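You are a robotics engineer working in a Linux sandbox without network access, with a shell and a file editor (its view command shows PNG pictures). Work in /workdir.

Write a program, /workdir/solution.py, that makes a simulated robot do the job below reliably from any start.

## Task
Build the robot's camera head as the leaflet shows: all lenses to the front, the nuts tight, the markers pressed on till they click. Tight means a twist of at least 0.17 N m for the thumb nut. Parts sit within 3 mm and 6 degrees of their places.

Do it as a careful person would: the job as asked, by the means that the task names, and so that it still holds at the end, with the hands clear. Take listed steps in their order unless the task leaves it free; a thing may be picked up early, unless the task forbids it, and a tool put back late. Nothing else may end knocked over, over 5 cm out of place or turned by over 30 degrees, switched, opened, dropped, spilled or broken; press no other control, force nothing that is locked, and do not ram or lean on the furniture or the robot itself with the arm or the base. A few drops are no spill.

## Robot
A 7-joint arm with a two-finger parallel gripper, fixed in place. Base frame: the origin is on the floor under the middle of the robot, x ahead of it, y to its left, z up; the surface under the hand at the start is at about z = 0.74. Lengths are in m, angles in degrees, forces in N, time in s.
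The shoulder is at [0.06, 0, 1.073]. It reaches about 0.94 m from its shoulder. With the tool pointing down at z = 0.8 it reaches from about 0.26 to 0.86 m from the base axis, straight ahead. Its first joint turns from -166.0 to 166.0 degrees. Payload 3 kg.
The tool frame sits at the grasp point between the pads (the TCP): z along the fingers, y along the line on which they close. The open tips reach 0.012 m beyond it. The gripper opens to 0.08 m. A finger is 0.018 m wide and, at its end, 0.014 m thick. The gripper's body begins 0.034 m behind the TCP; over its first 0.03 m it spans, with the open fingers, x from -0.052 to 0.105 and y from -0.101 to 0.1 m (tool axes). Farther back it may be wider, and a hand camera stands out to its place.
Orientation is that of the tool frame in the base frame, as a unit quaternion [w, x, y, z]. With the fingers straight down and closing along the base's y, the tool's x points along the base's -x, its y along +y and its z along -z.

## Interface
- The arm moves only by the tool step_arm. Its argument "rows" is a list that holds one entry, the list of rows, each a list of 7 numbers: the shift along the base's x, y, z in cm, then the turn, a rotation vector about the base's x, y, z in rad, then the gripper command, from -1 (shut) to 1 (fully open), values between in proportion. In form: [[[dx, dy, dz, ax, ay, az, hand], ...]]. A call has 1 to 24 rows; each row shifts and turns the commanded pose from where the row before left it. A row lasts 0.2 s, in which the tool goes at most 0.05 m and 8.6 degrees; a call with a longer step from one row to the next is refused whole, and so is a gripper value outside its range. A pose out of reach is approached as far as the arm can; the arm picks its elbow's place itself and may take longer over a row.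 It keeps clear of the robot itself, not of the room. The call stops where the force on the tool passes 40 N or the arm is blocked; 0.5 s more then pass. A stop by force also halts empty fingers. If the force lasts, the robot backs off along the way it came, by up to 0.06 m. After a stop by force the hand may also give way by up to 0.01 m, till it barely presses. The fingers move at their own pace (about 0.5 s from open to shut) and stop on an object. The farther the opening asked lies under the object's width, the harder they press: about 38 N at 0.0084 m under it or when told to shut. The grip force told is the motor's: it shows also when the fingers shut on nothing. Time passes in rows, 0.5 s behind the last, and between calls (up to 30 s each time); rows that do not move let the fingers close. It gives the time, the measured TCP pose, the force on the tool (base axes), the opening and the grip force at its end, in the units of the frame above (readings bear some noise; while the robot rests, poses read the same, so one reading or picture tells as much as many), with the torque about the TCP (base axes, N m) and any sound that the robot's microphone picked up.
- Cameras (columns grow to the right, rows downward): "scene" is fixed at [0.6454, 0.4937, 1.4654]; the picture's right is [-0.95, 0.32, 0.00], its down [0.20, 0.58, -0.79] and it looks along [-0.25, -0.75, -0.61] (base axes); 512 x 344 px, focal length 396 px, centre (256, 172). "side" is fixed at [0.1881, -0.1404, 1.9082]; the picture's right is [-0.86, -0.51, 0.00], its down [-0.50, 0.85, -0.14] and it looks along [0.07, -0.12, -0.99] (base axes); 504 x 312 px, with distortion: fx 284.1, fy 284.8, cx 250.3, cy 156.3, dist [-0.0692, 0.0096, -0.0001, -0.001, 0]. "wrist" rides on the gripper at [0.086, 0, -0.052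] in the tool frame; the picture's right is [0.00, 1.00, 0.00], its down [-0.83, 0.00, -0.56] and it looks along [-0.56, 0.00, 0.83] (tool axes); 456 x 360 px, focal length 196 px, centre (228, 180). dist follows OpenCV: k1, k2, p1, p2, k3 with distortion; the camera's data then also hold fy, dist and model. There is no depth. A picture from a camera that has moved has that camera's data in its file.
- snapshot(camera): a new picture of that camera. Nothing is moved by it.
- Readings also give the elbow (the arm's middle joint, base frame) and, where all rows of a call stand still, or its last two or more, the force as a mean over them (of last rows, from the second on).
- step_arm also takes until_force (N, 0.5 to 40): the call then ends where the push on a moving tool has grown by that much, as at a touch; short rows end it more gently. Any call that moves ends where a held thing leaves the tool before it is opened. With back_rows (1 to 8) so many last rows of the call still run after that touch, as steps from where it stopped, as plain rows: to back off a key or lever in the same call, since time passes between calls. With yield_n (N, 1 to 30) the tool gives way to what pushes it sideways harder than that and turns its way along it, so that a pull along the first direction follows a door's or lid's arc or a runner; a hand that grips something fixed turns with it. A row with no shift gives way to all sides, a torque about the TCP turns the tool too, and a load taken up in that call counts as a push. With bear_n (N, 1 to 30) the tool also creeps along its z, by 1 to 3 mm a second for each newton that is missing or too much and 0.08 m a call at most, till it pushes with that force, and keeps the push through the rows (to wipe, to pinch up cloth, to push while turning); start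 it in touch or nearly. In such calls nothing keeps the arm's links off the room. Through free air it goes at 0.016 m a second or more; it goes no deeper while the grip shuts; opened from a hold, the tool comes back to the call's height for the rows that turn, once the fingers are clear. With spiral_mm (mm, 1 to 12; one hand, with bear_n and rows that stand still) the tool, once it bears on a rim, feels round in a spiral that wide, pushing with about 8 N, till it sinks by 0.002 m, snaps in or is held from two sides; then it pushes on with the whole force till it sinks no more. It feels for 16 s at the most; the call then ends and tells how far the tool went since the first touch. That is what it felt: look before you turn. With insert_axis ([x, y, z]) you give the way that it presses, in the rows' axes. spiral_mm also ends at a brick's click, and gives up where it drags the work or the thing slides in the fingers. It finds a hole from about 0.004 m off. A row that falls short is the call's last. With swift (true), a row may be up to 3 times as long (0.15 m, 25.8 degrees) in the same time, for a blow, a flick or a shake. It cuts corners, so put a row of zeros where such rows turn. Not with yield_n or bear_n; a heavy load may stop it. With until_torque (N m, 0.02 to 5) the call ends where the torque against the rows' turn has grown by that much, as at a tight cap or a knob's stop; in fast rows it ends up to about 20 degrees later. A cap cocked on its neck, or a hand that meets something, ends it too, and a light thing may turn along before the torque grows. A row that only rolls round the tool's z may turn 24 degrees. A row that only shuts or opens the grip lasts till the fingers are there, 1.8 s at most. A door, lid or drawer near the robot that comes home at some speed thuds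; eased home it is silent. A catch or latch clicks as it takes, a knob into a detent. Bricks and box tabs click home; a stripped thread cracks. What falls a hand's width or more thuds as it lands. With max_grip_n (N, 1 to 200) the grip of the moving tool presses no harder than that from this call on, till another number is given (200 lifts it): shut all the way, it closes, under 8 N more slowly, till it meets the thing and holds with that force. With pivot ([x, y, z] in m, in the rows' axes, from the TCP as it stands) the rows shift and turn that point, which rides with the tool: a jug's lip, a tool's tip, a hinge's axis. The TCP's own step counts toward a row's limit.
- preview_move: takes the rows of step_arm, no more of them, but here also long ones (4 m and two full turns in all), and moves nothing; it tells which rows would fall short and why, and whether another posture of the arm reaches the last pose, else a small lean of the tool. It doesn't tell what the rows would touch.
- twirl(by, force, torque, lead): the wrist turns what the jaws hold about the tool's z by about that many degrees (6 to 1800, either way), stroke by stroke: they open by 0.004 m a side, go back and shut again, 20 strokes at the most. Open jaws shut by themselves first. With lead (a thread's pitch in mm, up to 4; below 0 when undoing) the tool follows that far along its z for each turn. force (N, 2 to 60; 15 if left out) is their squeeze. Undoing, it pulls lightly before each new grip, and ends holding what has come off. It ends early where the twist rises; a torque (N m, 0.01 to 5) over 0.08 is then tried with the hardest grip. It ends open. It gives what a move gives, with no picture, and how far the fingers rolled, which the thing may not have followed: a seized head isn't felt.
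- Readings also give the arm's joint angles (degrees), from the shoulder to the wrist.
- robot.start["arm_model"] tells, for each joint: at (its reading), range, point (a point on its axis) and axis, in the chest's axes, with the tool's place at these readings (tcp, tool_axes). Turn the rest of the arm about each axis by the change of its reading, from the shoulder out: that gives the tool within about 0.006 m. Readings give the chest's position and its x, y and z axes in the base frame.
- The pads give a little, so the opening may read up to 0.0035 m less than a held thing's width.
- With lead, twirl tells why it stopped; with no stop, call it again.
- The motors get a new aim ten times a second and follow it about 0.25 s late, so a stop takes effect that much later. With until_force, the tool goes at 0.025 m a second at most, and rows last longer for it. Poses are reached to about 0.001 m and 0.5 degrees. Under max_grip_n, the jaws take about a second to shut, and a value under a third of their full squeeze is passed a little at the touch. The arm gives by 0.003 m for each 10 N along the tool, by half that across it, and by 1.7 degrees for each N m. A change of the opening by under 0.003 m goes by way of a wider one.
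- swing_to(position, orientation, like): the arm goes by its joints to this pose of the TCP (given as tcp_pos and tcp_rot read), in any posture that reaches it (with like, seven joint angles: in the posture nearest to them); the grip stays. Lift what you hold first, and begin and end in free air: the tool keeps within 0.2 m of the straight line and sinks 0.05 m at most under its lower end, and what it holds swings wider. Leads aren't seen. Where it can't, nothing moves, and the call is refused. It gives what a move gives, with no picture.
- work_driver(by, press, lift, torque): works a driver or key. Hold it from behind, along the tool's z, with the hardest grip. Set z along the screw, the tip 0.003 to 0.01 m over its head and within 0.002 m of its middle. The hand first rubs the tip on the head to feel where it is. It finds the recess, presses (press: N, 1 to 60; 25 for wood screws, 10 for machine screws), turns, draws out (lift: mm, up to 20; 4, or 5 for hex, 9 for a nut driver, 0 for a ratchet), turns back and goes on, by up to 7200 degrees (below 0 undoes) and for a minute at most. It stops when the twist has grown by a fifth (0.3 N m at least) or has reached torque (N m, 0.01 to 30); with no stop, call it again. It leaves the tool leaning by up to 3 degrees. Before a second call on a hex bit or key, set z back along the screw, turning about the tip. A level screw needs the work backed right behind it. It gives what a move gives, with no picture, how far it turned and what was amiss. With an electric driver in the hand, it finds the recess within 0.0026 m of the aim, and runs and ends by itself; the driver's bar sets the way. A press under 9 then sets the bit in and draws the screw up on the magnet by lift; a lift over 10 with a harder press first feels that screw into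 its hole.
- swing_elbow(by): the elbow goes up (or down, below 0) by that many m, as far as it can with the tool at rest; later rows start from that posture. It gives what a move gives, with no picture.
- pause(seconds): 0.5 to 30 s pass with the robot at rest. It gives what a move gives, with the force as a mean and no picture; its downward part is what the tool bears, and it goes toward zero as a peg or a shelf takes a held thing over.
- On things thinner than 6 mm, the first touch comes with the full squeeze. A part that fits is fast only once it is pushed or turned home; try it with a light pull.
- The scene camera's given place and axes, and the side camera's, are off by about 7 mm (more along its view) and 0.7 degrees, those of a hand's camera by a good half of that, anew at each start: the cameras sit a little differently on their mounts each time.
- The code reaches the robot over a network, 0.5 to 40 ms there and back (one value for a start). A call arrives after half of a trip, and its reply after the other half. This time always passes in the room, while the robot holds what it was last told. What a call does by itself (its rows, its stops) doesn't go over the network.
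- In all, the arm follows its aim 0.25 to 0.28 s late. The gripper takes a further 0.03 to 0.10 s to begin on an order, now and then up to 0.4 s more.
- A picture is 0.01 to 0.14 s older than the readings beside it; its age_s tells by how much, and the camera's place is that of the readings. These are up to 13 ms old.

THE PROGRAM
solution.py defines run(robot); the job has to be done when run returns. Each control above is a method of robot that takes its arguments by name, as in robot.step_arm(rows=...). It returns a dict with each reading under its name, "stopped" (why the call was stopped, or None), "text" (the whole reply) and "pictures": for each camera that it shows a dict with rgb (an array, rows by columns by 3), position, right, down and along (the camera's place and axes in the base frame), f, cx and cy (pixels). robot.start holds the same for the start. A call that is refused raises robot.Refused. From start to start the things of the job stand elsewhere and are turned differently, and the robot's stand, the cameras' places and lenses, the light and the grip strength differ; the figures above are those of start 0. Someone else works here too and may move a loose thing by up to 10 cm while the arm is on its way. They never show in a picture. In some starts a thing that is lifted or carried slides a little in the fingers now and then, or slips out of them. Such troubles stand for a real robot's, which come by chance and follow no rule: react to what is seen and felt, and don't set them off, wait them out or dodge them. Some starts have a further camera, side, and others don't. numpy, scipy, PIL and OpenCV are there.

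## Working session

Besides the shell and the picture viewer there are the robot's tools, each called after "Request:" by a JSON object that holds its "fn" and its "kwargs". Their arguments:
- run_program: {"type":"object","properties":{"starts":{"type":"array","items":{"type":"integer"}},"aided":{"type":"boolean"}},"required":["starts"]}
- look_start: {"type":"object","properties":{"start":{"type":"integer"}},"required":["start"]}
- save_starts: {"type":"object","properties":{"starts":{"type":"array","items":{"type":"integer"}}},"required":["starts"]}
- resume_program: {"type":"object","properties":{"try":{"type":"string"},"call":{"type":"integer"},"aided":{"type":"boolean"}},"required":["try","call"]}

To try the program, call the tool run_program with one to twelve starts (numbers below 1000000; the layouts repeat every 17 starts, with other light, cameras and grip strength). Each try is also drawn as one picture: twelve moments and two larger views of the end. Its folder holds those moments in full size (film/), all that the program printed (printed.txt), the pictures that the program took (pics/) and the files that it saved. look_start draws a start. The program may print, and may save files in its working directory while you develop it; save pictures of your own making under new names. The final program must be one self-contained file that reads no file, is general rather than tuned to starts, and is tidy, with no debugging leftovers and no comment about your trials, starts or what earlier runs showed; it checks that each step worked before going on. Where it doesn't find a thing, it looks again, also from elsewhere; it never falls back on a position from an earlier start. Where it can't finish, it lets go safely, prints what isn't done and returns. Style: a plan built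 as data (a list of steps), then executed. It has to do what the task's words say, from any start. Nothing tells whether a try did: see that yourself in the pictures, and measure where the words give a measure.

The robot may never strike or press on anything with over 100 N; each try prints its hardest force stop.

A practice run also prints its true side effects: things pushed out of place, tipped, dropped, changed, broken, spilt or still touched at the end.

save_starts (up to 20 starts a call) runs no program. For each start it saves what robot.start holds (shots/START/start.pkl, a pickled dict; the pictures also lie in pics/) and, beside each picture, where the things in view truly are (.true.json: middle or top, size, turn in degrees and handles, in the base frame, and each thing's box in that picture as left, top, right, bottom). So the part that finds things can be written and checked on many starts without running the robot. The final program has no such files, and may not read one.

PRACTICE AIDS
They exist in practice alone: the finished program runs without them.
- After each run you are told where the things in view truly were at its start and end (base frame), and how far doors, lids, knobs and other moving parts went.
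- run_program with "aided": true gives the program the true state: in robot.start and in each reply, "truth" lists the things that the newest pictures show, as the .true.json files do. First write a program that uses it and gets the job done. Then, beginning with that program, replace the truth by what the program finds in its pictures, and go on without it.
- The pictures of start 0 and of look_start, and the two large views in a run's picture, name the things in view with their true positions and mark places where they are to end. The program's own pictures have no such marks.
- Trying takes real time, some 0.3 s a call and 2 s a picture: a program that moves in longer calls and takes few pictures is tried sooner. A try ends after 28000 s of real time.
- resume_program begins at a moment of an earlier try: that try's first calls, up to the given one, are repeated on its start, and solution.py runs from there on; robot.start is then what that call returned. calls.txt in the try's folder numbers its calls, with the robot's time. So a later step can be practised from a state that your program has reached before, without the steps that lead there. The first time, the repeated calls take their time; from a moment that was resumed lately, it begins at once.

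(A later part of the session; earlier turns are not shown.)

```bash
cd /workdir && ls && wc -l src/*
```

```text
dev
pics
runs
shots
solution.py
src
src_v1
src_v2
start0
v
  208 src/a_geometry.py
  188 src/b_parts.py
  219 src/c_vision.py
  125 src/d_search.py
  168 src/e_arm.py
  370 src/f_bench.py
  270 src/g_eyes.py
  474 src/h_job.py
 2022 total
Marker: reply has 'heard: snap' (<=8N, last 1mm); ball grip pivots if pressed on pin top at 25N -> seat gently first. Thing.put must re-orthonormalise. pics/ of runs<=019 lost in restart; trace now stores pictures in look_NNN.pkl
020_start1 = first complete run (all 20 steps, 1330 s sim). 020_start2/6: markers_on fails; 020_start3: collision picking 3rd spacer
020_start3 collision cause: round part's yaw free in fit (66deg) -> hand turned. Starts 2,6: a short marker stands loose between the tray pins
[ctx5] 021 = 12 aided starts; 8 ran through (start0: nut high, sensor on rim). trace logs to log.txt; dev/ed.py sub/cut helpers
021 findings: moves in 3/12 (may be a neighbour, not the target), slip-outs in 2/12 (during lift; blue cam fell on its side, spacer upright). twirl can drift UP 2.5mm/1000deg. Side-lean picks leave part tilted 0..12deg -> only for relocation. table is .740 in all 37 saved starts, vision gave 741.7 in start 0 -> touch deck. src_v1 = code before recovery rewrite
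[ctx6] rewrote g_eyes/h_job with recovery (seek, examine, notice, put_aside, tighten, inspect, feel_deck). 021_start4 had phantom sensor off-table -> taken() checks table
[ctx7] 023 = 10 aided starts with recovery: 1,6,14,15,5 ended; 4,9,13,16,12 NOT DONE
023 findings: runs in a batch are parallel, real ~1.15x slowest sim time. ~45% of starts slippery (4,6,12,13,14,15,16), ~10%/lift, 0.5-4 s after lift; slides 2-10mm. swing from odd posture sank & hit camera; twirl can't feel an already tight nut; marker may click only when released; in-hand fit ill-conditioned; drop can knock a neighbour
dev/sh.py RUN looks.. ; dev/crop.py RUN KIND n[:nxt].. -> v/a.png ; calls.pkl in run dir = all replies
```

```bash
cd /workdir && cat src/h_job.py
```

```text
# ---------------------------------------------------------------- the work

SWEEPS = [((0.36, 0.62), 1.05), ((0.5, 0.3), 1.08), ((0.68, 0.42), 1.07)]
TIPS, SUNK, TIGHT = 12.0, 2.4, 0.25


class Worker:
    """Finds, takes and fits the parts."""

    def __init__(self, robot):
        self.arm = Arm(robot)
        self.bench = Bench(self.arm)
        self.bench.learn_table([View(robot.start["pictures"]["scene"])])
        self.sweeps, self.overviews, self.checked = itertools.cycle(SWEEPS), [], []
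        self.held = self.bias = None

    def done(self):
        """The names of the steps whose work still stands."""
        return self.checked + [name for thing in self.bench.things for name in thing.steps]

    # ---- getting about

    def boxes(self):
        """The hand and what it holds."""
        boxes = hand_boxes(max(self.arm.width, self.arm.opening))
        if self.held:
            corners = apply(self.held.local, self.held.kind.model.corners) / MM
            boxes = np.vstack([boxes, [np.c_[corners.min(0), corners.max(0)]]])
        return boxes

    def glide(self, goal):
        """Goes straight to a pose near the work, feeling for anything in the way."""
        if not self.arm.move(goal, until_force=8):
            raise Mishap("the hand met something on its way")

    def travel(self, *goals):
        """Goes to the first pose to which it finds a way: straight if that is short and clear, else over everything."""
        arm, room, boxes = self.arm, self.bench.room(), self.boxes()
        for goal in goals:
            need = min(room.clearance(pose, boxes, 12.0) for pose in (arm.pose, goal)) - 2
            near = np.linalg.norm((goal - arm.pose)[:2, 3]) < 40 * MM and apart(goal, arm.pose)[1] < 12
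            if near and passable(straight(arm.pose, goal, 10 * MM), boxes, room, need):
                break
            path = plan_way(arm.pose, goal, boxes, room, self.bench.tallest() + 16 * MM)
            if path is not None:
                self.cross(path, boxes, room)
                break
        else:
            raise Mishap("there is no clear way")
        if max(apart(arm.pose, goal)) > 2:
            self.glide(goal)

    def cross(self, path, boxes, room):
        """Rises to a path of postures and follows it: in swings where these are clear too, else row by row."""
        arm, top = self.arm, reached(path[0])
        if apart(arm.pose, top)[0] > 2 and not arm.move(top, 15 * MM):
            raise Mishap("the hand was stopped as it rose")
        for stretch in np.array_split(path, 1 + int(abs(path[-1, 0] - path[0, 0]) / 60)):
            if not (passable(map(reached, swing_path(arm.joints, stretch[-1])), boxes, room, 9.0) and arm.swing(stretch[-1])):
                arm.aim = arm.pose
                corners = itertools.pairwise([arm.pose, *map(reached, stretch)])
                if not arm.follow([pose for a, b in corners for pose in straight(a, b)]):
                    raise Mishap("the hand was stopped on its way")

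    def stand_clear(self):
        bearing = np.clip(azimuth(self.arm.pose[:3, 3]), -90, 90)
        self.travel(*(tool_pose(polar(r, bearing, z), bearing) for r, z in ((0.42, 1.06), (0.36, 1.12), (0.5, 1.15))))

    def view_of(self, point, bearing, tilt, distance):
        """Goes where the camera sees the point well and takes a picture."""
        self.travel(*itertools.islice(vantages(point, bearing, tilt, distance, self.boxes(), self.bench.room()), 12))
        return self.bench.look()

    def sweep(self):
        """Pictures of the table from high arcs round the robot, other ones each time."""
        arm, bench, views = self.arm, self.bench, []
        if arm.pose[2, 3] < 1.02:
            self.stand_clear()
        rings, z = next(self.sweeps)
        for ring in rings:
            inside = [a for a in range(-160, 161, 2) if bench.inside_table(polar(max(ring, 0.6), a, 0)) > 0.13] or [-30, 30]
            bearings = np.linspace(inside[0], inside[-1], 2 + (inside[-1] - inside[0]) // 22)
            here = azimuth(arm.pose[:3, 3])
            for bearing in bearings[::1 if abs(here - bearings[0]) < abs(here - bearings[-1]) else -1]:
                joints, strain = posture(tool_pose(polar(ring, bearing, z), bearing, -15))
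                if strain < 4 and arm.swing(joints):
                    views.append(bench.look())
        bench.learn_table(views)
        return views

    # ---- getting to know the table

    def find_base(self, step):
        """Finds the base and uses it to learn the camera's exact place and the table's height."""
        bench, far = self.bench, self.sweep()
        bench.learn_colours(far)
        bench.things = []
        if bench.take_stock([LEAFLET, BASE], bench.balanced(far), 0.15):
            raise Mishap("the base or the leaflet is not to be seen")
        base, = bench.all(BASE)
        near = [self.view_of(base.middle, azimuth(base.middle) + aside, tilt, 200)
                for aside, tilt in ((-60, 48), (0, -8), (60, 22), (120, 48), (180, 22), (240, -8))]
        if not (bench.calibrate(base, near, far) and bench.calibrate(base, near, far, self.feel_deck(base) - DECK * MM)):
            raise Mishap("the views of the base do not agree")
        bench.things, self.overviews = [base], bench.balanced(far + near)
        self.checked.append(step.name)

    def feel_deck(self, base):
        """The height of the base's deck, as the fingertips feel it."""
        arm = self.arm
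        arm.grip(4)
        above = plumb(apply(base.pose, np.array([0, 25, DECK + TIPS + 8]) * MM), 4, self.bench.room())
        self.travel(above)
        missed = arm.follow([shifted(above, -z * MM * UP) for z in range(1, 17)], until_force=2)
        height = arm.pose[2, 3] - TIPS * MM
        arm.move(shifted(above, 20 * MM * UP))
        if missed:
            raise Mishap("the base is not where it seemed to be")
        return height

    def find_parts(self, step):
        """Takes stock of all that the plan needs. A further try has new views and also looks for parts that lie askew."""
        bench, views, self.overviews = self.bench, self.overviews, []
        parts = [other.kind for other in PLAN if other.action == "fit" and other.kind is not TOP_PLATE]
        missing = bench.take_stock([LEAFLET, BASE, TRAY, PLATE_ON_STAND, *parts], views or self.sweep(), tumbled=not views)
        if missing:
            raise Mishap("not found: " + ", ".join(kind.name for kind in missing))
        both, = bench.all(PLATE_ON_STAND)
        bench.things.remove(both)
        bench.things += [Thing(STAND, both.pose), Thing(TOP_PLATE, both.pose @ at(z=RAILS))]
        self.checked.append(step.name)

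    def examine(self, thing):
        """Looks at a part from its sides till it is clear how it lies and which side is its front."""
        bench, views = self.bench, []
        front = heading(spot_under(thing.kind, thing.pose)) + 90
        front += 180 * (abs(wrap(front - azimuth(thing.middle))) > 90)
        for aside in (-45, 45, 135, -135) if thing.tumbled else (0, 180, 90, -90):
            tilt = 40 if thing.tumbled or thing.kind is SENSOR else 15
            views.append(self.view_of(thing.middle, front + aside, tilt, 110 + 600 * thing.kind.model.radius))
            if not thing.tumbled and not bench.follow(thing, views[-1]):
                views = views[-1:]
            best, *others = bench.ways(thing, views, ASKEW if thing.tumbled else FLAT)
            thing.shift(best.pose)
            if len(views) > thing.tumbled and all(best.evidence > other.evidence + CLEAR_LEAD for other in others):
                break
        thing.examined = best.quality > SURE
        thing.lost = not thing.examined
        if thing.lost:
            raise Mishap(f"the {thing.kind.name} can't be made out")

    def seek(self, thing):
        """Looks for a lost thing round the place where it was, then all over the table."""
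        bench, last = self.bench, thing.pose
        middle, refuted = np.r_[thing.middle[:2], bench.table], []
        for half in (0.16, 0.3, 0.9):
            if half < 0.5:
                views = [self.view_of(middle, azimuth(middle) + aside, 15, 150 + 700 * half) for aside in (-100, 0, 100)]
            else:
                views = self.sweep()
            for sighting in bench.find(thing, views, middle, half)[:4]:
                if sighting.quality > 0.6 * SURE and all(apart(sighting.pose, pose)[0] > 30 for pose in refuted):
                    thing.shift(sighting.pose)
                    thing.lost = False
                    with contextlib.suppress(Mishap):
                        return self.examine(thing)
                    thing.shift(last)
                    thing.lost = True
                    refuted.append(sighting.pose)
            thing.tumbled |= not thing.kind.big
        raise Mishap(f"the {thing.kind.name} is nowhere to be seen")

    # ---- taking and setting down

    def fetch(self, kind, seat):
        """Takes a part in a grasp that suits the seat. Returns the pose, of all like ones, in which it is to go there."""
        bench = self.bench

        def effort(thing):
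            return -1 if thing.tumbled else plan_direct(kind, thing.pose, seat, bench.room(thing)).cost

        thing = min((thing for thing in bench.all(kind) if not thing.seated), key=effort)
        for _ in range(6):
            if not thing.examined and (thing.tumbled or len(kind.lookalikes) > 1):
                self.examine(thing)
            route = plan_next(kind, thing.pose, seat, bench.room(thing), bench.free_spots(thing))
            if route.cost == np.inf:
                thing.examined = False
                raise Mishap(f"there is no way to grip the {kind.name}")
            if self.pick(thing, route):
                if route.final:
                    return route.place.pose
                self.set_down(route.place.pose)
        raise Mishap(f"the {kind.name} does not come to lie as it should")

    def pick(self, thing, route):
        """Grips and lifts the thing, unless a last look shows that something has moved."""
        arm, bench = self.arm, self.bench
        thing.put(route.pick.pose)
        grasp, line = inverse(thing.pose) @ route.pick.tool, way_out(thing.pose)
        arm.opening = route.pick.opening
        self.travel(shifted(route.pick.tool, HOVER * MM * line))
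        if abs(arm.width - arm.opening) > 2:
            arm.grip(arm.opening)
        view = bench.look()
        if not bench.follow(thing, view) or bench.notice(view, thing):
            return False
        thing.examined = False
        self.glide(shifted(thing.pose @ grasp, 25 * MM * line))
        self.glide(thing.pose @ grasp)
        arm.grip(0)
        if not route.grasp.width - 5 < arm.width < (route.grasp.width + 3 if route.final else route.pick.opening - 4):
            raise Mishap(f"the fingers missed the {thing.kind.name}")
        view = bench.look()
        guesses = [thing.pose] + [arm.pose @ inverse(route.grasp.tool)] * (not route.final)
        standing = max((bench.match(thing.kind, guess, [view], thing) for guess in guesses), key=lambda way: way.quality).pose
        self.held = thing
        thing.put(standing, arm)
        self.bias = inverse(self.in_hand(view, standing).pose) @ standing
        arm.move(shifted(arm.pose, HOVER * MM * line), 10 * MM)
        return True

    def in_hand(self, view, guess):
        return self.bench.match(self.held.kind, guess, [view], self.held, slack(3, 0.5, 3, 0.5, 6, 1), axes=self.arm.pose[:3, :3])

    def check_hold(self, view):
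        """Finds out how the held part sits in the fingers now. Tells whether it has stayed put."""
        thing, tool = self.held, self.arm.pose
        best = self.in_hand(view, thing.pose)
        if best.quality < 0.7:
            slides = [at(x, 0, z) @ turn("y", tip) for x in (0, -6, 6) for z in (0, 5, 10) for tip in (0, -14, 14)]
            slid = max((self.in_hand(view, tool @ slide @ thing.local) for slide in slides), key=lambda way: way.quality)
            best = slid if slid.quality > best.quality + 0.15 else best
        if within(thing.kind, best.pose @ self.bias, thing.pose, 1.8, 4):
            return True
        thing.put(best.pose @ self.bias, self.arm)
        return False

    def lower(self, goal, force, beyond=3.0):
        """Lowers the held part till it bears on something. Tells how many mm it stays above the goal."""
        tool = goal @ inverse(self.held.local)
        heights = np.arange(self.arm.pose[2, 3] - tool[2, 3] - 2.2 * MM, -beyond * MM, -2.2 * MM)
        self.arm.aim = self.arm.pose
        self.arm.follow([shifted(tool, z * UP) for z in [*heights, -beyond * MM]], until_force=force)
        return self.short_of(goal)

    def short_of(self, goal):
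        return (self.held.pose - goal)[2, 3] / MM

    def let_go(self, pose, host=None):
        """Opens the fingers and draws them back from the part, which is then taken to have this pose."""
        thing, self.held = self.held, None
        line = way_out(thing.pose)
        thing.put(pose, host)
        self.arm.grip(self.arm.width + 1 + RELEASE)
        self.arm.move(shifted(self.arm.aim, HOVER * MM * line), 6 * MM)

    def set_down(self, goal):
        """Puts the held part on the table."""
        kind, tool = self.held.kind, goal @ inverse(self.held.local)
        self.travel(shifted(tool, 30 * MM * UP))
        self.check_hold(self.bench.look())
        goal = on_floor(kind, tool @ self.held.local, self.bench.table)
        if self.lower(goal, 3) > 12:
            raise Mishap(f"something lies where the {kind.name} was to be put down")
        self.let_go(settled(kind, goal, self.bench.table))

    def put_aside(self):
        """Puts the held part on a free spot as it is, to be taken anew."""
        thing, room = self.held, self.bench.room()
        for spot, yaw in itertools.product(self.bench.free_spots(thing), (0, 180, 90, -90)):
            turned = turn("z", azimuth(spot) + yaw - heading(self.arm.pose)) @ frame(rotation=thing.pose[:3, :3])
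            goal = on_floor(thing.kind, shifted(turned, spot), self.bench.table)
            tool = shifted(goal @ inverse(thing.local), 10 * MM * UP)
            if posture(tool)[1] + crowding(tool, UP, self.arm.width + RELEASE, room) < np.inf:
                return self.set_down(goal)
        raise Mishap(f"there is no place to put the {thing.kind.name} down")

    # ---- the ways to fit a part

    def set_in(self, goal):
        for _ in range(2):
            if self.lower(goal, 4) < SUNK:
                return True
            self.arm.bear(8, spiral_mm=4)
        return self.short_of(goal) < SUNK

    def tip_in(self, goal):
        """Stands the part on its front edge and draws that up to the rim, so that the back can sink in."""
        if not self.set_in(goal):
            return False
        arm, forward = self.arm, unit(-goal[:3, 1] * [1, 1, 0])
        arm.move(shifted(arm.pose, 1.8 * MM * UP))
        arm.follow([shifted(arm.aim, k * 0.5 * MM * forward) for k in range(1, 14)], until_force=2)
        return self.lower(shifted(self.held.pose, -self.short_of(goal) * MM * UP), 4) < SUNK

    def press_on(self, goal):
        arm = self.arm
        arm.sounds = []
        if self.lower(goal, 3) > 4:
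            arm.bear(5, spiral_mm=3)
        for force in (12, 20, 28):
            if "snap" not in arm.sounds and self.short_of(goal) < 4:
                arm.bear(force)
        return "snap" in arm.sounds

    def line_up(self, step, host, seat):
        """Brings the held part just over its seat on the host."""
        def entry():
            return shifted(host.pose @ seat, (step.entry + 4) * MM * UP) @ inverse(self.held.local)

        for _ in range(4):
            self.travel(shifted(entry(), 20 * MM * way_out(host.pose @ seat)) @ at(y=step.aside))
            view = self.bench.look()
            if not self.check_hold(view):
                tool = host.pose @ seat @ inverse(self.held.local)
                if posture(tool)[1] + crowding(tool, UP, self.arm.width, self.bench.room()) == np.inf:
                    raise Mishap(f"the {step.kind.name} has slid too far in the fingers")
            elif self.bench.follow(host, view):
                break
        if step.aside:
            self.arm.move(shifted(entry(), 20 * MM * UP))
        self.glide(entry())

    # ---- the steps of the plan

    def fit(self, step):
        bench = self.bench
        host, = bench.all(step.host)
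        seat = inverse(host.pose) @ self.fetch(step.kind, host.pose @ step.seat @ step.tilt)
        thing = self.held
        for _ in range(3):
            self.line_up(step, host, seat)
            if getattr(self, step.way)(host.pose @ seat):
                break
            self.arm.move(shifted(self.arm.pose, (step.entry + 5) * MM * UP), 5 * MM)
        else:
            raise Mishap(f"the {step.kind.name} would not go in")
        thing.steps, thing.tumbled = [step.name], False
        self.let_go(host.pose @ seat @ inverse(step.tilt), host.root)
        view = bench.look()
        bench.follow(host, view)
        seen = bench.match(thing.kind, thing.pose, [view], thing)
        if seen.quality < 0.45 or not within(thing.kind, seen.pose, thing.pose, 1.6, 3):
            self.check_seats([thing], host)

    def tighten(self, step):
        """Runs a nut down its stud till it has twice withstood the twist."""
        arm, bench = self.arm, self.bench
        host, = bench.all(step.host)
        nut = min(bench.all(NUT), key=lambda nut: apart(nut.pose, host.pose @ step.seat)[0])

        def grasp_point():
            return apply(host.pose @ step.seat, (8.5 + TIPS) * MM * UP)

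        arm.opening = 34
        self.travel(shifted(plumb(grasp_point(), arm.opening, bench.room(nut)), 25 * MM * UP))
        bench.follow(host, bench.look())
        stops = 0
        for _ in range(12):
            self.glide(tool_pose(grasp_point(), heading(arm.pose @ DOWN)))
            stops += "torque" in str(arm.call("twirl", by=540, force=15, torque=TIGHT, lead=1.0)["stopped"])
            arm.opening = arm.width
            if stops == 2:
                break
        arm.move(shifted(arm.pose, HOVER * MM * UP), 6 * MM)
        if stops < 2:
            raise Mishap("the thumb nut does not get tight")
        nut.put(host.pose @ step.seat, host.root)
        nut.steps.append(step.name)

    def check_seats(self, things, host):
        """Looks at fitted parts from three sides. One that is not in its place counts as loose again."""
        bench, middle = self.bench, np.mean([thing.middle for thing in things], axis=0)
        distance = 190 if len(things) > 1 else 110 + 600 * things[0].kind.model.radius
        views = [self.view_of(middle, heading(host.pose) + 90 + aside, 40, distance) for aside in (-45, 45, 180)]
        bench.follow(host, views[-1])
        host.shift(bench.match(host.kind, host.pose, views, host).pose)
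        for thing in things:
            best = bench.ways(thing, views, ASKEW)[0]
            if best.quality < SURE or not within(thing.kind, best.pose, thing.pose, 2.7, 5.5):
                thing.come_loose(best.pose)
                raise Mishap(f"the {thing.kind.name} does not sit in its place")

    def inspect(self, step):
        bench = self.bench
        self.check_seats([thing for kind in step.kind for thing in bench.all(kind)], *bench.all(step.host))
        self.checked.append(step.name)

    def withdraw(self, step):
        self.stand_clear()
        self.checked.append(step.name)

    # ---- after a mishap

    def free_hand(self):
        """Backs off and leaves the hand empty."""
        arm, thing = self.arm, self.held
        if thing and arm.empty:
            self.held = None
            thing.come_loose(on_floor(thing.kind, thing.pose, self.bench.table), lost=True)
        if arm.opening == 0 and not self.held:
            arm.grip(arm.width + 1 + RELEASE)
        if arm.pose[2, 3] < self.bench.tallest() + 30 * MM:
            arm.move(shifted(arm.pose, 25 * MM * UP), 5 * MM, until_force=20)
        if self.held:
            self.put_aside()

    def recover(self):
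        self.free_hand()
        for thing in self.bench.things:
            if thing.lost:
                self.seek(thing)


# ---------------------------------------------------------------- the plan

Step = namedtuple("Step", "name action kind host seat entry way tilt aside",
                  defaults=(None, None, None, 0.0, "set_in", np.eye(4), 0))
RIM, PIN, THREAD = 4.7, 10.0, 6.0
PATIENCE = 6
CORNERS = list(zip(("front left", "back left", "front right", "back right"), STUDS))
STUD_END = STUD_TOP - DECK - SPACER_HEIGHT
PLAN = [
    Step("find the base", "find_base"),
    Step("find the parts", "find_parts"),
    Step("left blue camera", "fit", BLUE_CAMERA, BASE, at(-62, -16, DECK), RIM),
    Step("orange camera", "fit", ORANGE_CAMERA, BASE, at(0, -16, DECK), RIM),
    Step("right blue camera", "fit", BLUE_CAMERA, BASE, at(62, -16, DECK), RIM),
    Step("circuit board", "fit", BOARD, BASE, at(0, 28, DECK), PIN),
    *[Step(f"{name} spacer", "fit", SPACER, BASE, at(x, y, DECK), STUD_TOP - DECK) for name, (x, y) in CORNERS],
    Step("check the lower deck", "inspect", (BLUE_CAMERA, ORANGE_CAMERA, BOARD, SPACER), BASE),
    Step("top plate", "fit", TOP_PLATE, BASE, at(z=DECK + SPACER_HEIGHT), STUD_END, aside=70),
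    *[step for name, (x, y) in CORNERS for step in (
        Step(f"{name} thumb nut", "fit", NUT, TOP_PLATE, at(x, y, PLATE + THREAD), STUD_END - PLATE - THREAD),
        Step(f"tighten the {name} thumb nut", "tighten", NUT, TOP_PLATE, at(x, y, PLATE)))],
    Step("left short marker", "fit", SHORT_MARKER, TOP_PLATE, at(-18, 18, PLATE), PIN, "press_on"),
    Step("right short marker", "fit", SHORT_MARKER, TOP_PLATE, at(54, 18, PLATE), PIN, "press_on"),
    Step("left long marker", "fit", LONG_MARKER, TOP_PLATE, at(-54, 18, PLATE), PIN, "press_on"),
    Step("right long marker", "fit", LONG_MARKER, TOP_PLATE, at(18, 18, PLATE), PIN, "press_on"),
    # The sensor goes in tipped forward on its front edge, so that the hand passes the long markers.
    Step("depth sensor", "fit", SENSOR, TOP_PLATE, at(0, -11, PLATE), RIM, "tip_in", at(y=-8) @ turn("x", 26) @ at(y=12)),
    Step("left lamp", "fit", LAMP, TOP_PLATE, at(-84, 0, PLATE), RIM),
    Step("right lamp", "fit", LAMP, TOP_PLATE, at(84, 0, PLATE), RIM),
    Step("check the upper deck", "inspect", (SHORT_MARKER, LONG_MARKER, SENSOR, LAMP), TOP_PLATE),
    Step("take the hand away", "withdraw"),
]


def run(robot):
    worker, setbacks, troubled = Worker(robot), Counter(), False

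    def open_steps():
        return [step for step in PLAN if step.name not in worker.done()]

    while open_steps() and max(setbacks.values(), default=0) < PATIENCE:
        step = open_steps()[0]
        try:
            if troubled:
                worker.recover()
            getattr(worker, step.action)(step)
            troubled = False
            print("done:", step.name)
        except Exception as mishap:
            troubled = True
            setbacks[step.name] += 1
            print(f"setback at {step.name}: {mishap}")
    if open_steps():
        for last_act in (worker.free_hand, worker.free_hand, worker.stand_clear):
                last_act()
        print("NOT DONE:", ", ".join(step.name for step in open_steps()))
```

```bash
cd /workdir && cat src/a_geometry.py src/b_parts.py
```

```text
import contextlib
import functools
import itertools
import re
from collections import Counter, namedtuple

import cv2
import numpy as np
from scipy.spatial import ConvexHull, cKDTree
from scipy.spatial.transform import Rotation

MM = 0.001
UP = np.array([0.0, 0.0, 1.0])


class Mishap(Exception):
    """Something did not go as planned."""


# ---------------------------------------------------------------- frames

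def frame(position=(0, 0, 0), rotation=np.eye(3)):
    pose = np.eye(4)
    pose[:3, :3], pose[:3, 3] = rotation, position
    return pose


def turn(axis, degrees):
    """The frame that is turned about its x, y or z axis."""
    c, s = np.cos(np.radians(degrees)), np.sin(np.radians(degrees))
    i, j = {"x": (1, 2), "y": (2, 0), "z": (0, 1)}[axis]
    pose = np.eye(4)
    pose[i, i], pose[i, j], pose[j, i], pose[j, j] = c, -s, s, c
    return pose


def spins(axis, radians):
    """A stack of rotation matrices about the y or the z axis."""
    i, j = {"y": (2, 0), "z": (0, 1)}[axis]
    stack = np.tile(np.eye(3), (len(radians), 1, 1))
    stack[:, i, i] = stack[:, j, j] = np.cos(radians)
    stack[:, j, i], stack[:, i, j] = np.sin(radians), -np.sin(radians)
    return stack


def at(x=0.0, y=0.0, z=0.0):
    """The frame that is shifted by so many mm."""
    return frame(np.array([x, y, z]) * MM)


def twist(six):
    """The frame that is shifted by the first three numbers and turned by the last three."""
    return frame(six[:3], cv2.Rodrigues(np.array(six[3:], float))[0])


def inverse(pose):
    return frame(-pose[:3, :3].T @ pose[:3, 3], pose[:3, :3].T)


def apply(pose, points):
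    return points @ pose[:3, :3].T + pose[:3, 3]


def shifted(pose, by):
    return frame(pose[:3, 3] + by, pose[:3, :3])


def rotation_between(a, b):
    """The rotation vector, in base axes, that turns frame a into frame b."""
    return Rotation.from_matrix(b[:3, :3] @ a[:3, :3].T).as_rotvec()


def unit(v):
    return v / np.maximum(np.linalg.norm(v, axis=-1, keepdims=True), 1e-12)


def angle_between(a, b):
    return np.degrees(np.arccos(np.clip(unit(a) @ unit(b), -1, 1)))


def distance_to_line(point, a, b):
    """The distance from the point to the stretch between a and b."""
    share = np.clip((point - a) @ (b - a) / ((b - a) @ (b - a)), 0, 1)
    return np.linalg.norm(a + share * (b - a) - point)


def heading(pose):
    return np.degrees(np.arctan2(pose[1, 0], pose[0, 0]))


def wrap(degrees):
    return (degrees + 180) % 360 - 180


# ---------------------------------------------------------------- shapes

Solid = namedtuple("Solid", "points paint traced")


def box(x, y, z, paint, bevel=0.0, traced=True):
    """A box over the given ranges in mm, its edges rounded by the bevel."""
    low, high = np.array([x, y, z], float).T
    signs = np.array(list(itertools.product((-1, 1), repeat=3)))
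    core = (low + high) / 2 + signs * ((high - low) / 2 - bevel)
    outward = unit(np.array(list(itertools.product((0, 1), repeat=3))[1:], float))
    points = core[:, None] + bevel * signs[:, None] * outward
    return Solid(np.unique(points.reshape(-1, 3), axis=0) * MM, paint, traced)


def lathe(profile, paint, where=np.eye(4), sides=20, traced=True):
    """A solid of revolution from (radius, height) pairs in mm."""
    a = np.arange(sides) * 2 * np.pi / sides
    mean = 2 / (1 + np.cos(np.pi / sides))
    points = [(mean * r * np.cos(t), mean * r * np.sin(t), z) for r, z in profile for t in a]
    return Solid(apply(where, np.array(points) * MM), paint, traced)


def rod(radius, z, paint, where=np.eye(4), sides=20, traced=True):
    return lathe([(radius, z[0]), (radius, z[1])], paint, where, sides, traced)


def ball(radius, z, paint, where=np.eye(4)):
    a = np.radians(np.arange(-81, 82, 18))
    return lathe(list(zip(1.006 * radius * np.cos(a), z + 1.006 * radius * np.sin(a))), paint, where)


def prism(outline, z, paint, traced=True):
    return Solid(np.array([(x, y, h) for x, y in outline for h in z]) * MM, paint, traced)


def moved(solids, pose):
    return [solid._replace(points=apply(pose, solid.points)) for solid in solids]


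def skin(solids, pitch):
    """Points all over the solids, about a pitch apart."""
    patches = []
    for solid in solids:
        for a, b, c in solid.points[ConvexHull(solid.points).simplices]:
            n = int(np.ceil(np.linalg.norm([a - b, b - c, c - a], axis=1).max() / pitch))
            i, j = np.triu_indices(n + 1)
            patches.append(a + np.outer(j, b - a) / n + np.outer(i, c - b) / n)
    points = np.vstack([solid.points for solid in solids] + patches)
    return points[np.unique((points / pitch).round(), axis=0, return_index=True)[1]]


class Model:
    """A thing made of painted convex solids."""

    def __init__(self, solids, spacing=1.5 * MM):
        self.solids = solids
        planes, self.first, edges = [], [], []
        for index, solid in enumerate(solids):
            hull = ConvexHull(solid.points)
            self.first.append(sum(map(len, planes)))
            planes.append(np.unique(hull.equations.round(7) + 0.0, axis=0))
            if solid.traced:
                edges += self._edges(hull, index, spacing)
        self.planes = np.vstack(planes)
        self.paints = np.array([PAINT[s.paint] for s in solids])
        self.corners = np.vstack([s.points for s in solids])
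        self.middle = (self.corners.min(0) + self.corners.max(0)) / 2
        self.radius = np.linalg.norm(self.corners - self.middle, axis=1).max()
        self.edges = np.array(edges).reshape(-1, 14)

    @staticmethod
    def _edges(hull, index, spacing):
        """Rows of point, direction, the normals of both faces, length and solid."""
        rows = []
        for face, (corners, neighbours) in enumerate(zip(hull.simplices, hull.neighbors)):
            for k, other in enumerate(neighbours):
                n, m = hull.equations[face, :3], hull.equations[other, :3]
                if other > face and n @ m < 0.99999:
                    a, b = hull.points[np.delete(corners, k)]
                    length = np.linalg.norm(b - a)
                    count = max(1, round(length / spacing))
                    rows += [(*(a + (b - a) * (i + 0.5) / count), *((b - a) / length), *n, *m,
                              length / count, index) for i in range(count)]
        return rows

    def cast(self, origin, rays):
        """How far each ray runs till it meets the model, and the solid that it meets."""
        reach, which = np.full(len(rays), np.inf), np.zeros(len(rays), int)
        offset = self.middle - origin
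        near = np.flatnonzero(offset @ offset - (rays @ offset) ** 2 < self.radius ** 2)
        if len(near):
            slope = (self.planes[:, :3] @ rays[near].T).astype(np.float32)
            slope[slope == 0] = 1e-12
            run = (-(self.planes[:, :3] @ origin + self.planes[:, 3])).astype(np.float32)[:, None] / slope
            enter = np.maximum.reduceat(np.where(slope < 0, run, -np.inf), self.first)
            leave = np.minimum.reduceat(np.where(slope > 0, run, np.inf), self.first)
            enter[(enter > leave) | (enter < 0)] = np.inf
            reach[near], which[near] = enter.min(0), enter.argmin(0)
        return reach, which

    def contains(self, points, depth):
        """Which of the points lie at least so deep in a solid."""
        outside = self.planes[:, :3] @ points.T + self.planes[:, 3:]
        return (np.maximum.reduceat(outside, self.first) < -depth).any(0)

    def outline(self, eye):
        """The edge samples that bound a solid as seen from the eye, with the way out of it."""
        sight = eye - self.edges[:, :3]
        a, b = (sight * self.edges[:, 6:9]).sum(1), (sight * self.edges[:, 9:12]).sum(1)
        rows = self.edges[a * b < 0]
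        outward = unit(np.cross(rows[:, 3:6], eye - rows[:, :3]))
        outward *= np.sign((outward * (rows[:, 6:9] + rows[:, 9:12])).sum(1))[:, None]
        return rows[:, :3], rows[:, 3:6], outward, rows[:, 12], rows[:, 13].astype(int)


# ---------------------------------------------------------------- the parts
# Sizes in mm. Each part's origin lies under the middle of its body, and its front faces -y.

COLOURS = {
    "table": (108, 128, 111), "metal": (175, 175, 172), "white": (220, 220, 212), "ball": (165, 165, 165),
    "dark": (42, 42, 42), "foot": (64, 64, 65), "steel": (92, 93, 90), "teal": (42, 84, 90),
    "blue": (56, 85, 150), "orange": (205, 110, 56), "red": (115, 42, 30), "yellow": (165, 136, 44),
    "brass": (148, 112, 38), "bore": (48, 20, 12), "green": (58, 102, 70), "hand": (140, 142, 142),
}
PAINT = {name: index for index, name in enumerate(COLOURS)}
FORWARD = turn("x", 90)
STUDS = [(-108, -32), (-108, 32), (108, -32), (108, 32)]
TRAY_PINS = [(x, y) for x in (-69, -23, 23, 69) for y in (-24, 24)]
DECK, STUD_TOP, SPACER_HEIGHT, PLATE, RAILS, TRAY_TOP = 46.0, 105.0, 42.0, 6.0, 20.0, 8.0


def pocket(x, y, width, depth, floor, paint):
    """Four low walls round a place of the given inner size."""
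    a, b, wall, z = width / 2, depth / 2, 2.3, (floor, floor + 4.8)
    return [box((x - a - wall, x + a + wall), (y + s * b, y + s * (b + wall))[::s], z, paint) for s in (-1, 1)] + \
           [box((x + s * a, x + s * (a + wall))[::s], (y - b - wall, y + b + wall), z, paint) for s in (-1, 1)]


def sheet(outline, z, paint):
    """A flat piece whose top catches the light while its sides stay dim."""
    return [prism(outline, (z[1] - 0.3, z[1]), paint), prism(outline, (z[0], z[1] - 0.3), "steel", traced=False)]


def rectangle(a, b):
    return [(-a, -b), (a, -b), (a, b), (-a, b)]


def hole(radius, x, y, z, paint):
    return rod(radius, (z - 0.1, z + 0.02), paint, at(x, y), 16)


def base_solids():
    solids = sheet(rectangle(119.6, 44.55), (DECK - 6, DECK), "metal")
    solids += [rod(73.65, (0, 14.9), "foot", sides=40), rod(25, (14.9, DECK - 6), "foot", traced=False),
               box((-94.7, 94.7), (-47.85, -44.55), (29.2, DECK - 0.1), "teal")]
    for x, width in ((-62, 32.2), (0, 38.2), (62, 32.2)):
        solids += pocket(x, -16, width, 36.2, DECK, "dark")
    solids += [rod(3, (DECK, STUD_TOP - 2), "steel", at(x, y), 12, traced=False) for x, y in STUDS]
    return solids + [rod(2.5, (DECK, DECK + 10), "steel", at(x, 28), 12, traced=False) for x in (-47, 47)]


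def top_plate_solids():
    solids = sheet(rectangle(90, 27), (0, PLATE), "metal")
    for s in (-1, 1):
        end = [(s * x, k * y) for x, y in ((78, 27), (94, 44), (120, 44)) for k in (-1, 1)]
        solids += sheet(end, (0, PLATE), "metal") + pocket(s * 84, 0, 23.7, 23.7, PLATE, "dark")
    solids += pocket(0, -11, 111.7, 25.7, PLATE, "teal")
    return solids + [rod(3, (PLATE, PLATE + 10), "steel", at(x, 18), 12, traced=False) for x in (-54, -18, 18, 54)]


def stand_solids():
    rails = [box((x - 5, x + 5), (-41, 41), (4, RAILS), "metal", traced=False) for x in (-60, 60)]
    return rails + [box((-72, 72), (-45, 45), (0, 4), "metal", traced=False)]


def tray_solids():
    pins = [rod(3, (TRAY_TOP, TRAY_TOP + 10), "steel", at(x, y), 12, traced=False) for x, y in TRAY_PINS]
    return sheet(rectangle(91.5, 44.3), (0, TRAY_TOP), "white") + pins


def leaflet_solids():
    prop = [(x, y, z) for x in (-210, 210) for y, z in ((10, 0), (170, 0), (140, 235))]
    face = moved([box((-210, 210), (0, 297), (-2, 0), "white")], turn("x", 60))
    return face + [Solid(np.array(prop) * MM, "steel", False)]


def board_solids():
    chips = [box((x - 6.7, x + 6.7), (-6.7, 6.7), (3, 6), "dark") for x in (-29.4, 29.4)]
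    holes = [hole(3, x, 0, 3, "table") for x in (-47, 47)]
    heat_sink = sheet(rectangle(16, 11), (3, 22), "metal")
    return [box((-54.8, 54.8), (-12.7, 12.7), (0, 3), "green")] + heat_sink + chips + holes


def blue_camera_solids():
    axis = at(z=18.3) @ FORWARD
    lens = [rod(9, (16.9, 22), "dark", axis), rod(10.6, (22, 38.8), "dark", axis)]
    return [box((-14.85, 14.85), (-16.9, 16.9), (0, 32.3), "blue", 2)] + lens


def orange_camera_solids():
    return [box((-17.85, 17.85), (-16.7, 16.7), (0, 34.3), "orange", 2.5), rod(11, (16.7, 24.6), "dark", at(z=19) @ FORWARD)]


def lamp_solids():
    return [box((-11, 11), (-11, 11), (0, 30.2), "yellow", 2), rod(9.1, (11, 14), "metal", at(z=18.9) @ FORWARD)]


def spacer_solids():
    return [rod(7.3, (0, SPACER_HEIGHT), "red"), rod(3.4, (-0.02, SPACER_HEIGHT + 0.02), "bore", sides=16)]


def nut_solids():
    return [rod(12.3, (5.7, 15.1), "brass"), rod(7, (0, 5.7), "brass"), rod(3, (-0.02, 15.12), "bore", sides=16)]


def sensor_solids():
    lenses = [rod(r, (11.8, 11.9), "dark", at(x, 0, 15.3) @ FORWARD) for x, r in ((-36.5, 5.1), (8.2, 3.4), (36.5, 5.1))]
    window = box((-51, 51), (-11.8, -11.7), (8, 23), "steel", traced=False)
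    return [box((-54.7, 54.7), (-11.7, 11.7), (0, 26.6), "dark", 3), window] + lenses


def marker_solids(height):
    return [rod(7.3, (0, 17.2), "dark"), rod(2.8, (17.2, height - 8), "dark", sides=12), ball(9.5, height, "ball")]


@functools.cache
def hand_in_view(opening):
    """The fingers and the palm's edge as the hand's camera sees them, in tool axes."""
    half = opening / 2
    sections = [(9, 0, 14, 12), (9, 0, 17, -6), (10.5, 4, 26, -28), (10.5, 4, 26, -36)]
    fingers = [Solid(np.array([(k * x, s * (half + y), z) for x, *ys, z in sections for k in (-1, 1) for y in ys]) * MM,
                     "hand", False) for s in (-1, 1)]
    return Model(fingers + [box((-21, 21), (-100, 100), (-50, -35), "hand", traced=False)])


# A grip closes along an axis through a middle. That middle lies at one of the spots on the pads: (x, z) in tool axes.
Grip = namedtuple("Grip", "middle axis width spots cost")
PAD_CORNERS = [(-4, 7), (4, 7), (-6, 9), (6, 9)]


def deep(*depths):
    return [(0, depth) for depth in depths]


class Kind:
    """A sort of thing: its shape and how it may be gripped.

    After a turn by the period it is the same; after a turn by alike only a close look tells the difference."""

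    def __init__(self, name, solids, grips=(), period=360, alike=360, reversible=False, ledge=None, pitch=3.0):
        self.name, self.grips, self.period, self.ledge = name, grips, period, ledge
        self.model = Model(solids, pitch / 2 * MM)
        self.skin = skin(solids, pitch * MM)
        self.body = (solids[0].points.min(0) + solids[0].points.max(0)) / 2
        self.round, self.big = period < 90, self.model.radius > 0.08
        ends = [np.eye(4)] + [frame(2 * self.body) @ turn("x", 180)] * reversible
        self.turns = np.array([end @ turn("z", angle) for end in ends for angle in range(0, 360, period)])
        self.lookalikes = [turn("z", angle) for angle in range(0, 360, alike)]

    def turned_like(self, pose, other):
        """The same thing in the same place, its axes as near as they can be to those of another pose."""
        pose = max(pose @ self.turns, key=lambda same: (same * other)[:3, :3].sum())
        between = inverse(pose) @ other
        spin = np.degrees(np.arctan2(between[1, 0] - between[0, 1], between[0, 0] + between[1, 1]))
        return pose @ turn("z", spin * self.round)


ROUND = 15
BASE = Kind("base", base_solids(), alike=180, ledge=DECK)
STAND = Kind("stand", stand_solids(), period=180, ledge=RAILS)
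PLATE_ON_STAND = Kind("top plate", moved(top_plate_solids(), at(z=RAILS)) + stand_solids(), alike=180)
TRAY = Kind("tray", tray_solids(), period=180, ledge=TRAY_TOP)
LEAFLET = Kind("leaflet", leaflet_solids(), pitch=10.0)
BLUE_CAMERA = Kind("blue camera", blue_camera_solids(), [
    Grip((0, -3, 23), "x", 30, deep(5, 2), 0), Grip((0, -11, 18), "y", 56, deep(7, 3), 4),
    Grip((0, -3, 16), "z", 32, deep(10, 6), 0), Grip((0, 0, 12), "x", 30, deep(10, 6), 4)])
ORANGE_CAMERA = Kind("orange camera", orange_camera_solids(), [
    Grip((0, 0, 25), "x", 36, deep(4, 1), 0), Grip((0, -4, 19), "y", 42, deep(7, 3), 4),
    Grip((0, 0, 17), "z", 34, deep(10, 6), 0), Grip((0, 0, 13), "x", 36, deep(10, 6), 4)], alike=90)
LAMP = Kind("lamp", lamp_solids(), [
    Grip((0, 0, 22), "x", 22, deep(5, 2, 8), 0), Grip((0, -1.5, 21), "y", 25, deep(5, 2, 8), 1),
    Grip((0, 0, 15), "z", 30, deep(8, 5), 0), Grip((0, 0, 10), "x", 22, deep(5, 8), 4)], alike=90)
BOARD = Kind("circuit board", board_solids(), [
    Grip((0, 0, 16), "x", 32, deep(6, 8), 0), Grip((0, 0, 16), "y", 22, deep(4, 6, 8), 1),
    Grip((0, 0, 18.5), "x", 32, deep(8) + PAD_CORNERS, 4), Grip((0, 0, 11), "z", 22, deep(8), 4)], period=180)
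SPACER = Kind("spacer", spacer_solids(), [
    Grip((0, 0, 33), "x", 15, deep(3) + PAD_CORNERS, 0), Grip((0, 0, 21), "x", 15, deep(6, 9), 2)],
    period=ROUND, reversible=True)
TOP_PLATE = Kind("top plate", top_plate_solids(), [
    Grip((x, 0, 3), "y", 54, deep(depth), cost + abs(x) / 3) for x in (0, -20, 20, -40, 40)
    for depth, cost in ((5, 0), (10.5, 15))], alike=180, ledge=PLATE)
NUT = Kind("thumb nut", nut_solids(), [
    Grip((0, 0, 10), "x", 24, deep(5.5, 8.5) + PAD_CORNERS, 0), Grip((0, 0, 8.5), "x", 24, PAD_CORNERS, 2),
    Grip((0, 0, 7.5), "z", 15, deep(6), 2)], period=ROUND)
SHORT_MARKER, LONG_MARKER = (
    Kind(name, marker_solids(height), [Grip((0, 0, height), "x", 19, deep(0, 3, 6) + PAD_CORNERS[:2], 0)], period=ROUND)
    for name, height in (("short marker", 36.3), ("long marker", 62.4)))
SENSOR = Kind("depth sensor", sensor_solids(), [
    Grip((x, 0, 18), "y", 24, deep(6, 11), abs(x) / 5) for x in (2, 34, -38)] + [
    Grip((x, 0, 13.3), axis, width, deep(3, 7), abs(x) / 6) for x in (-38, 0, 38) for axis, width in (("y", 24), ("z", 27))],
    alike=180)
```

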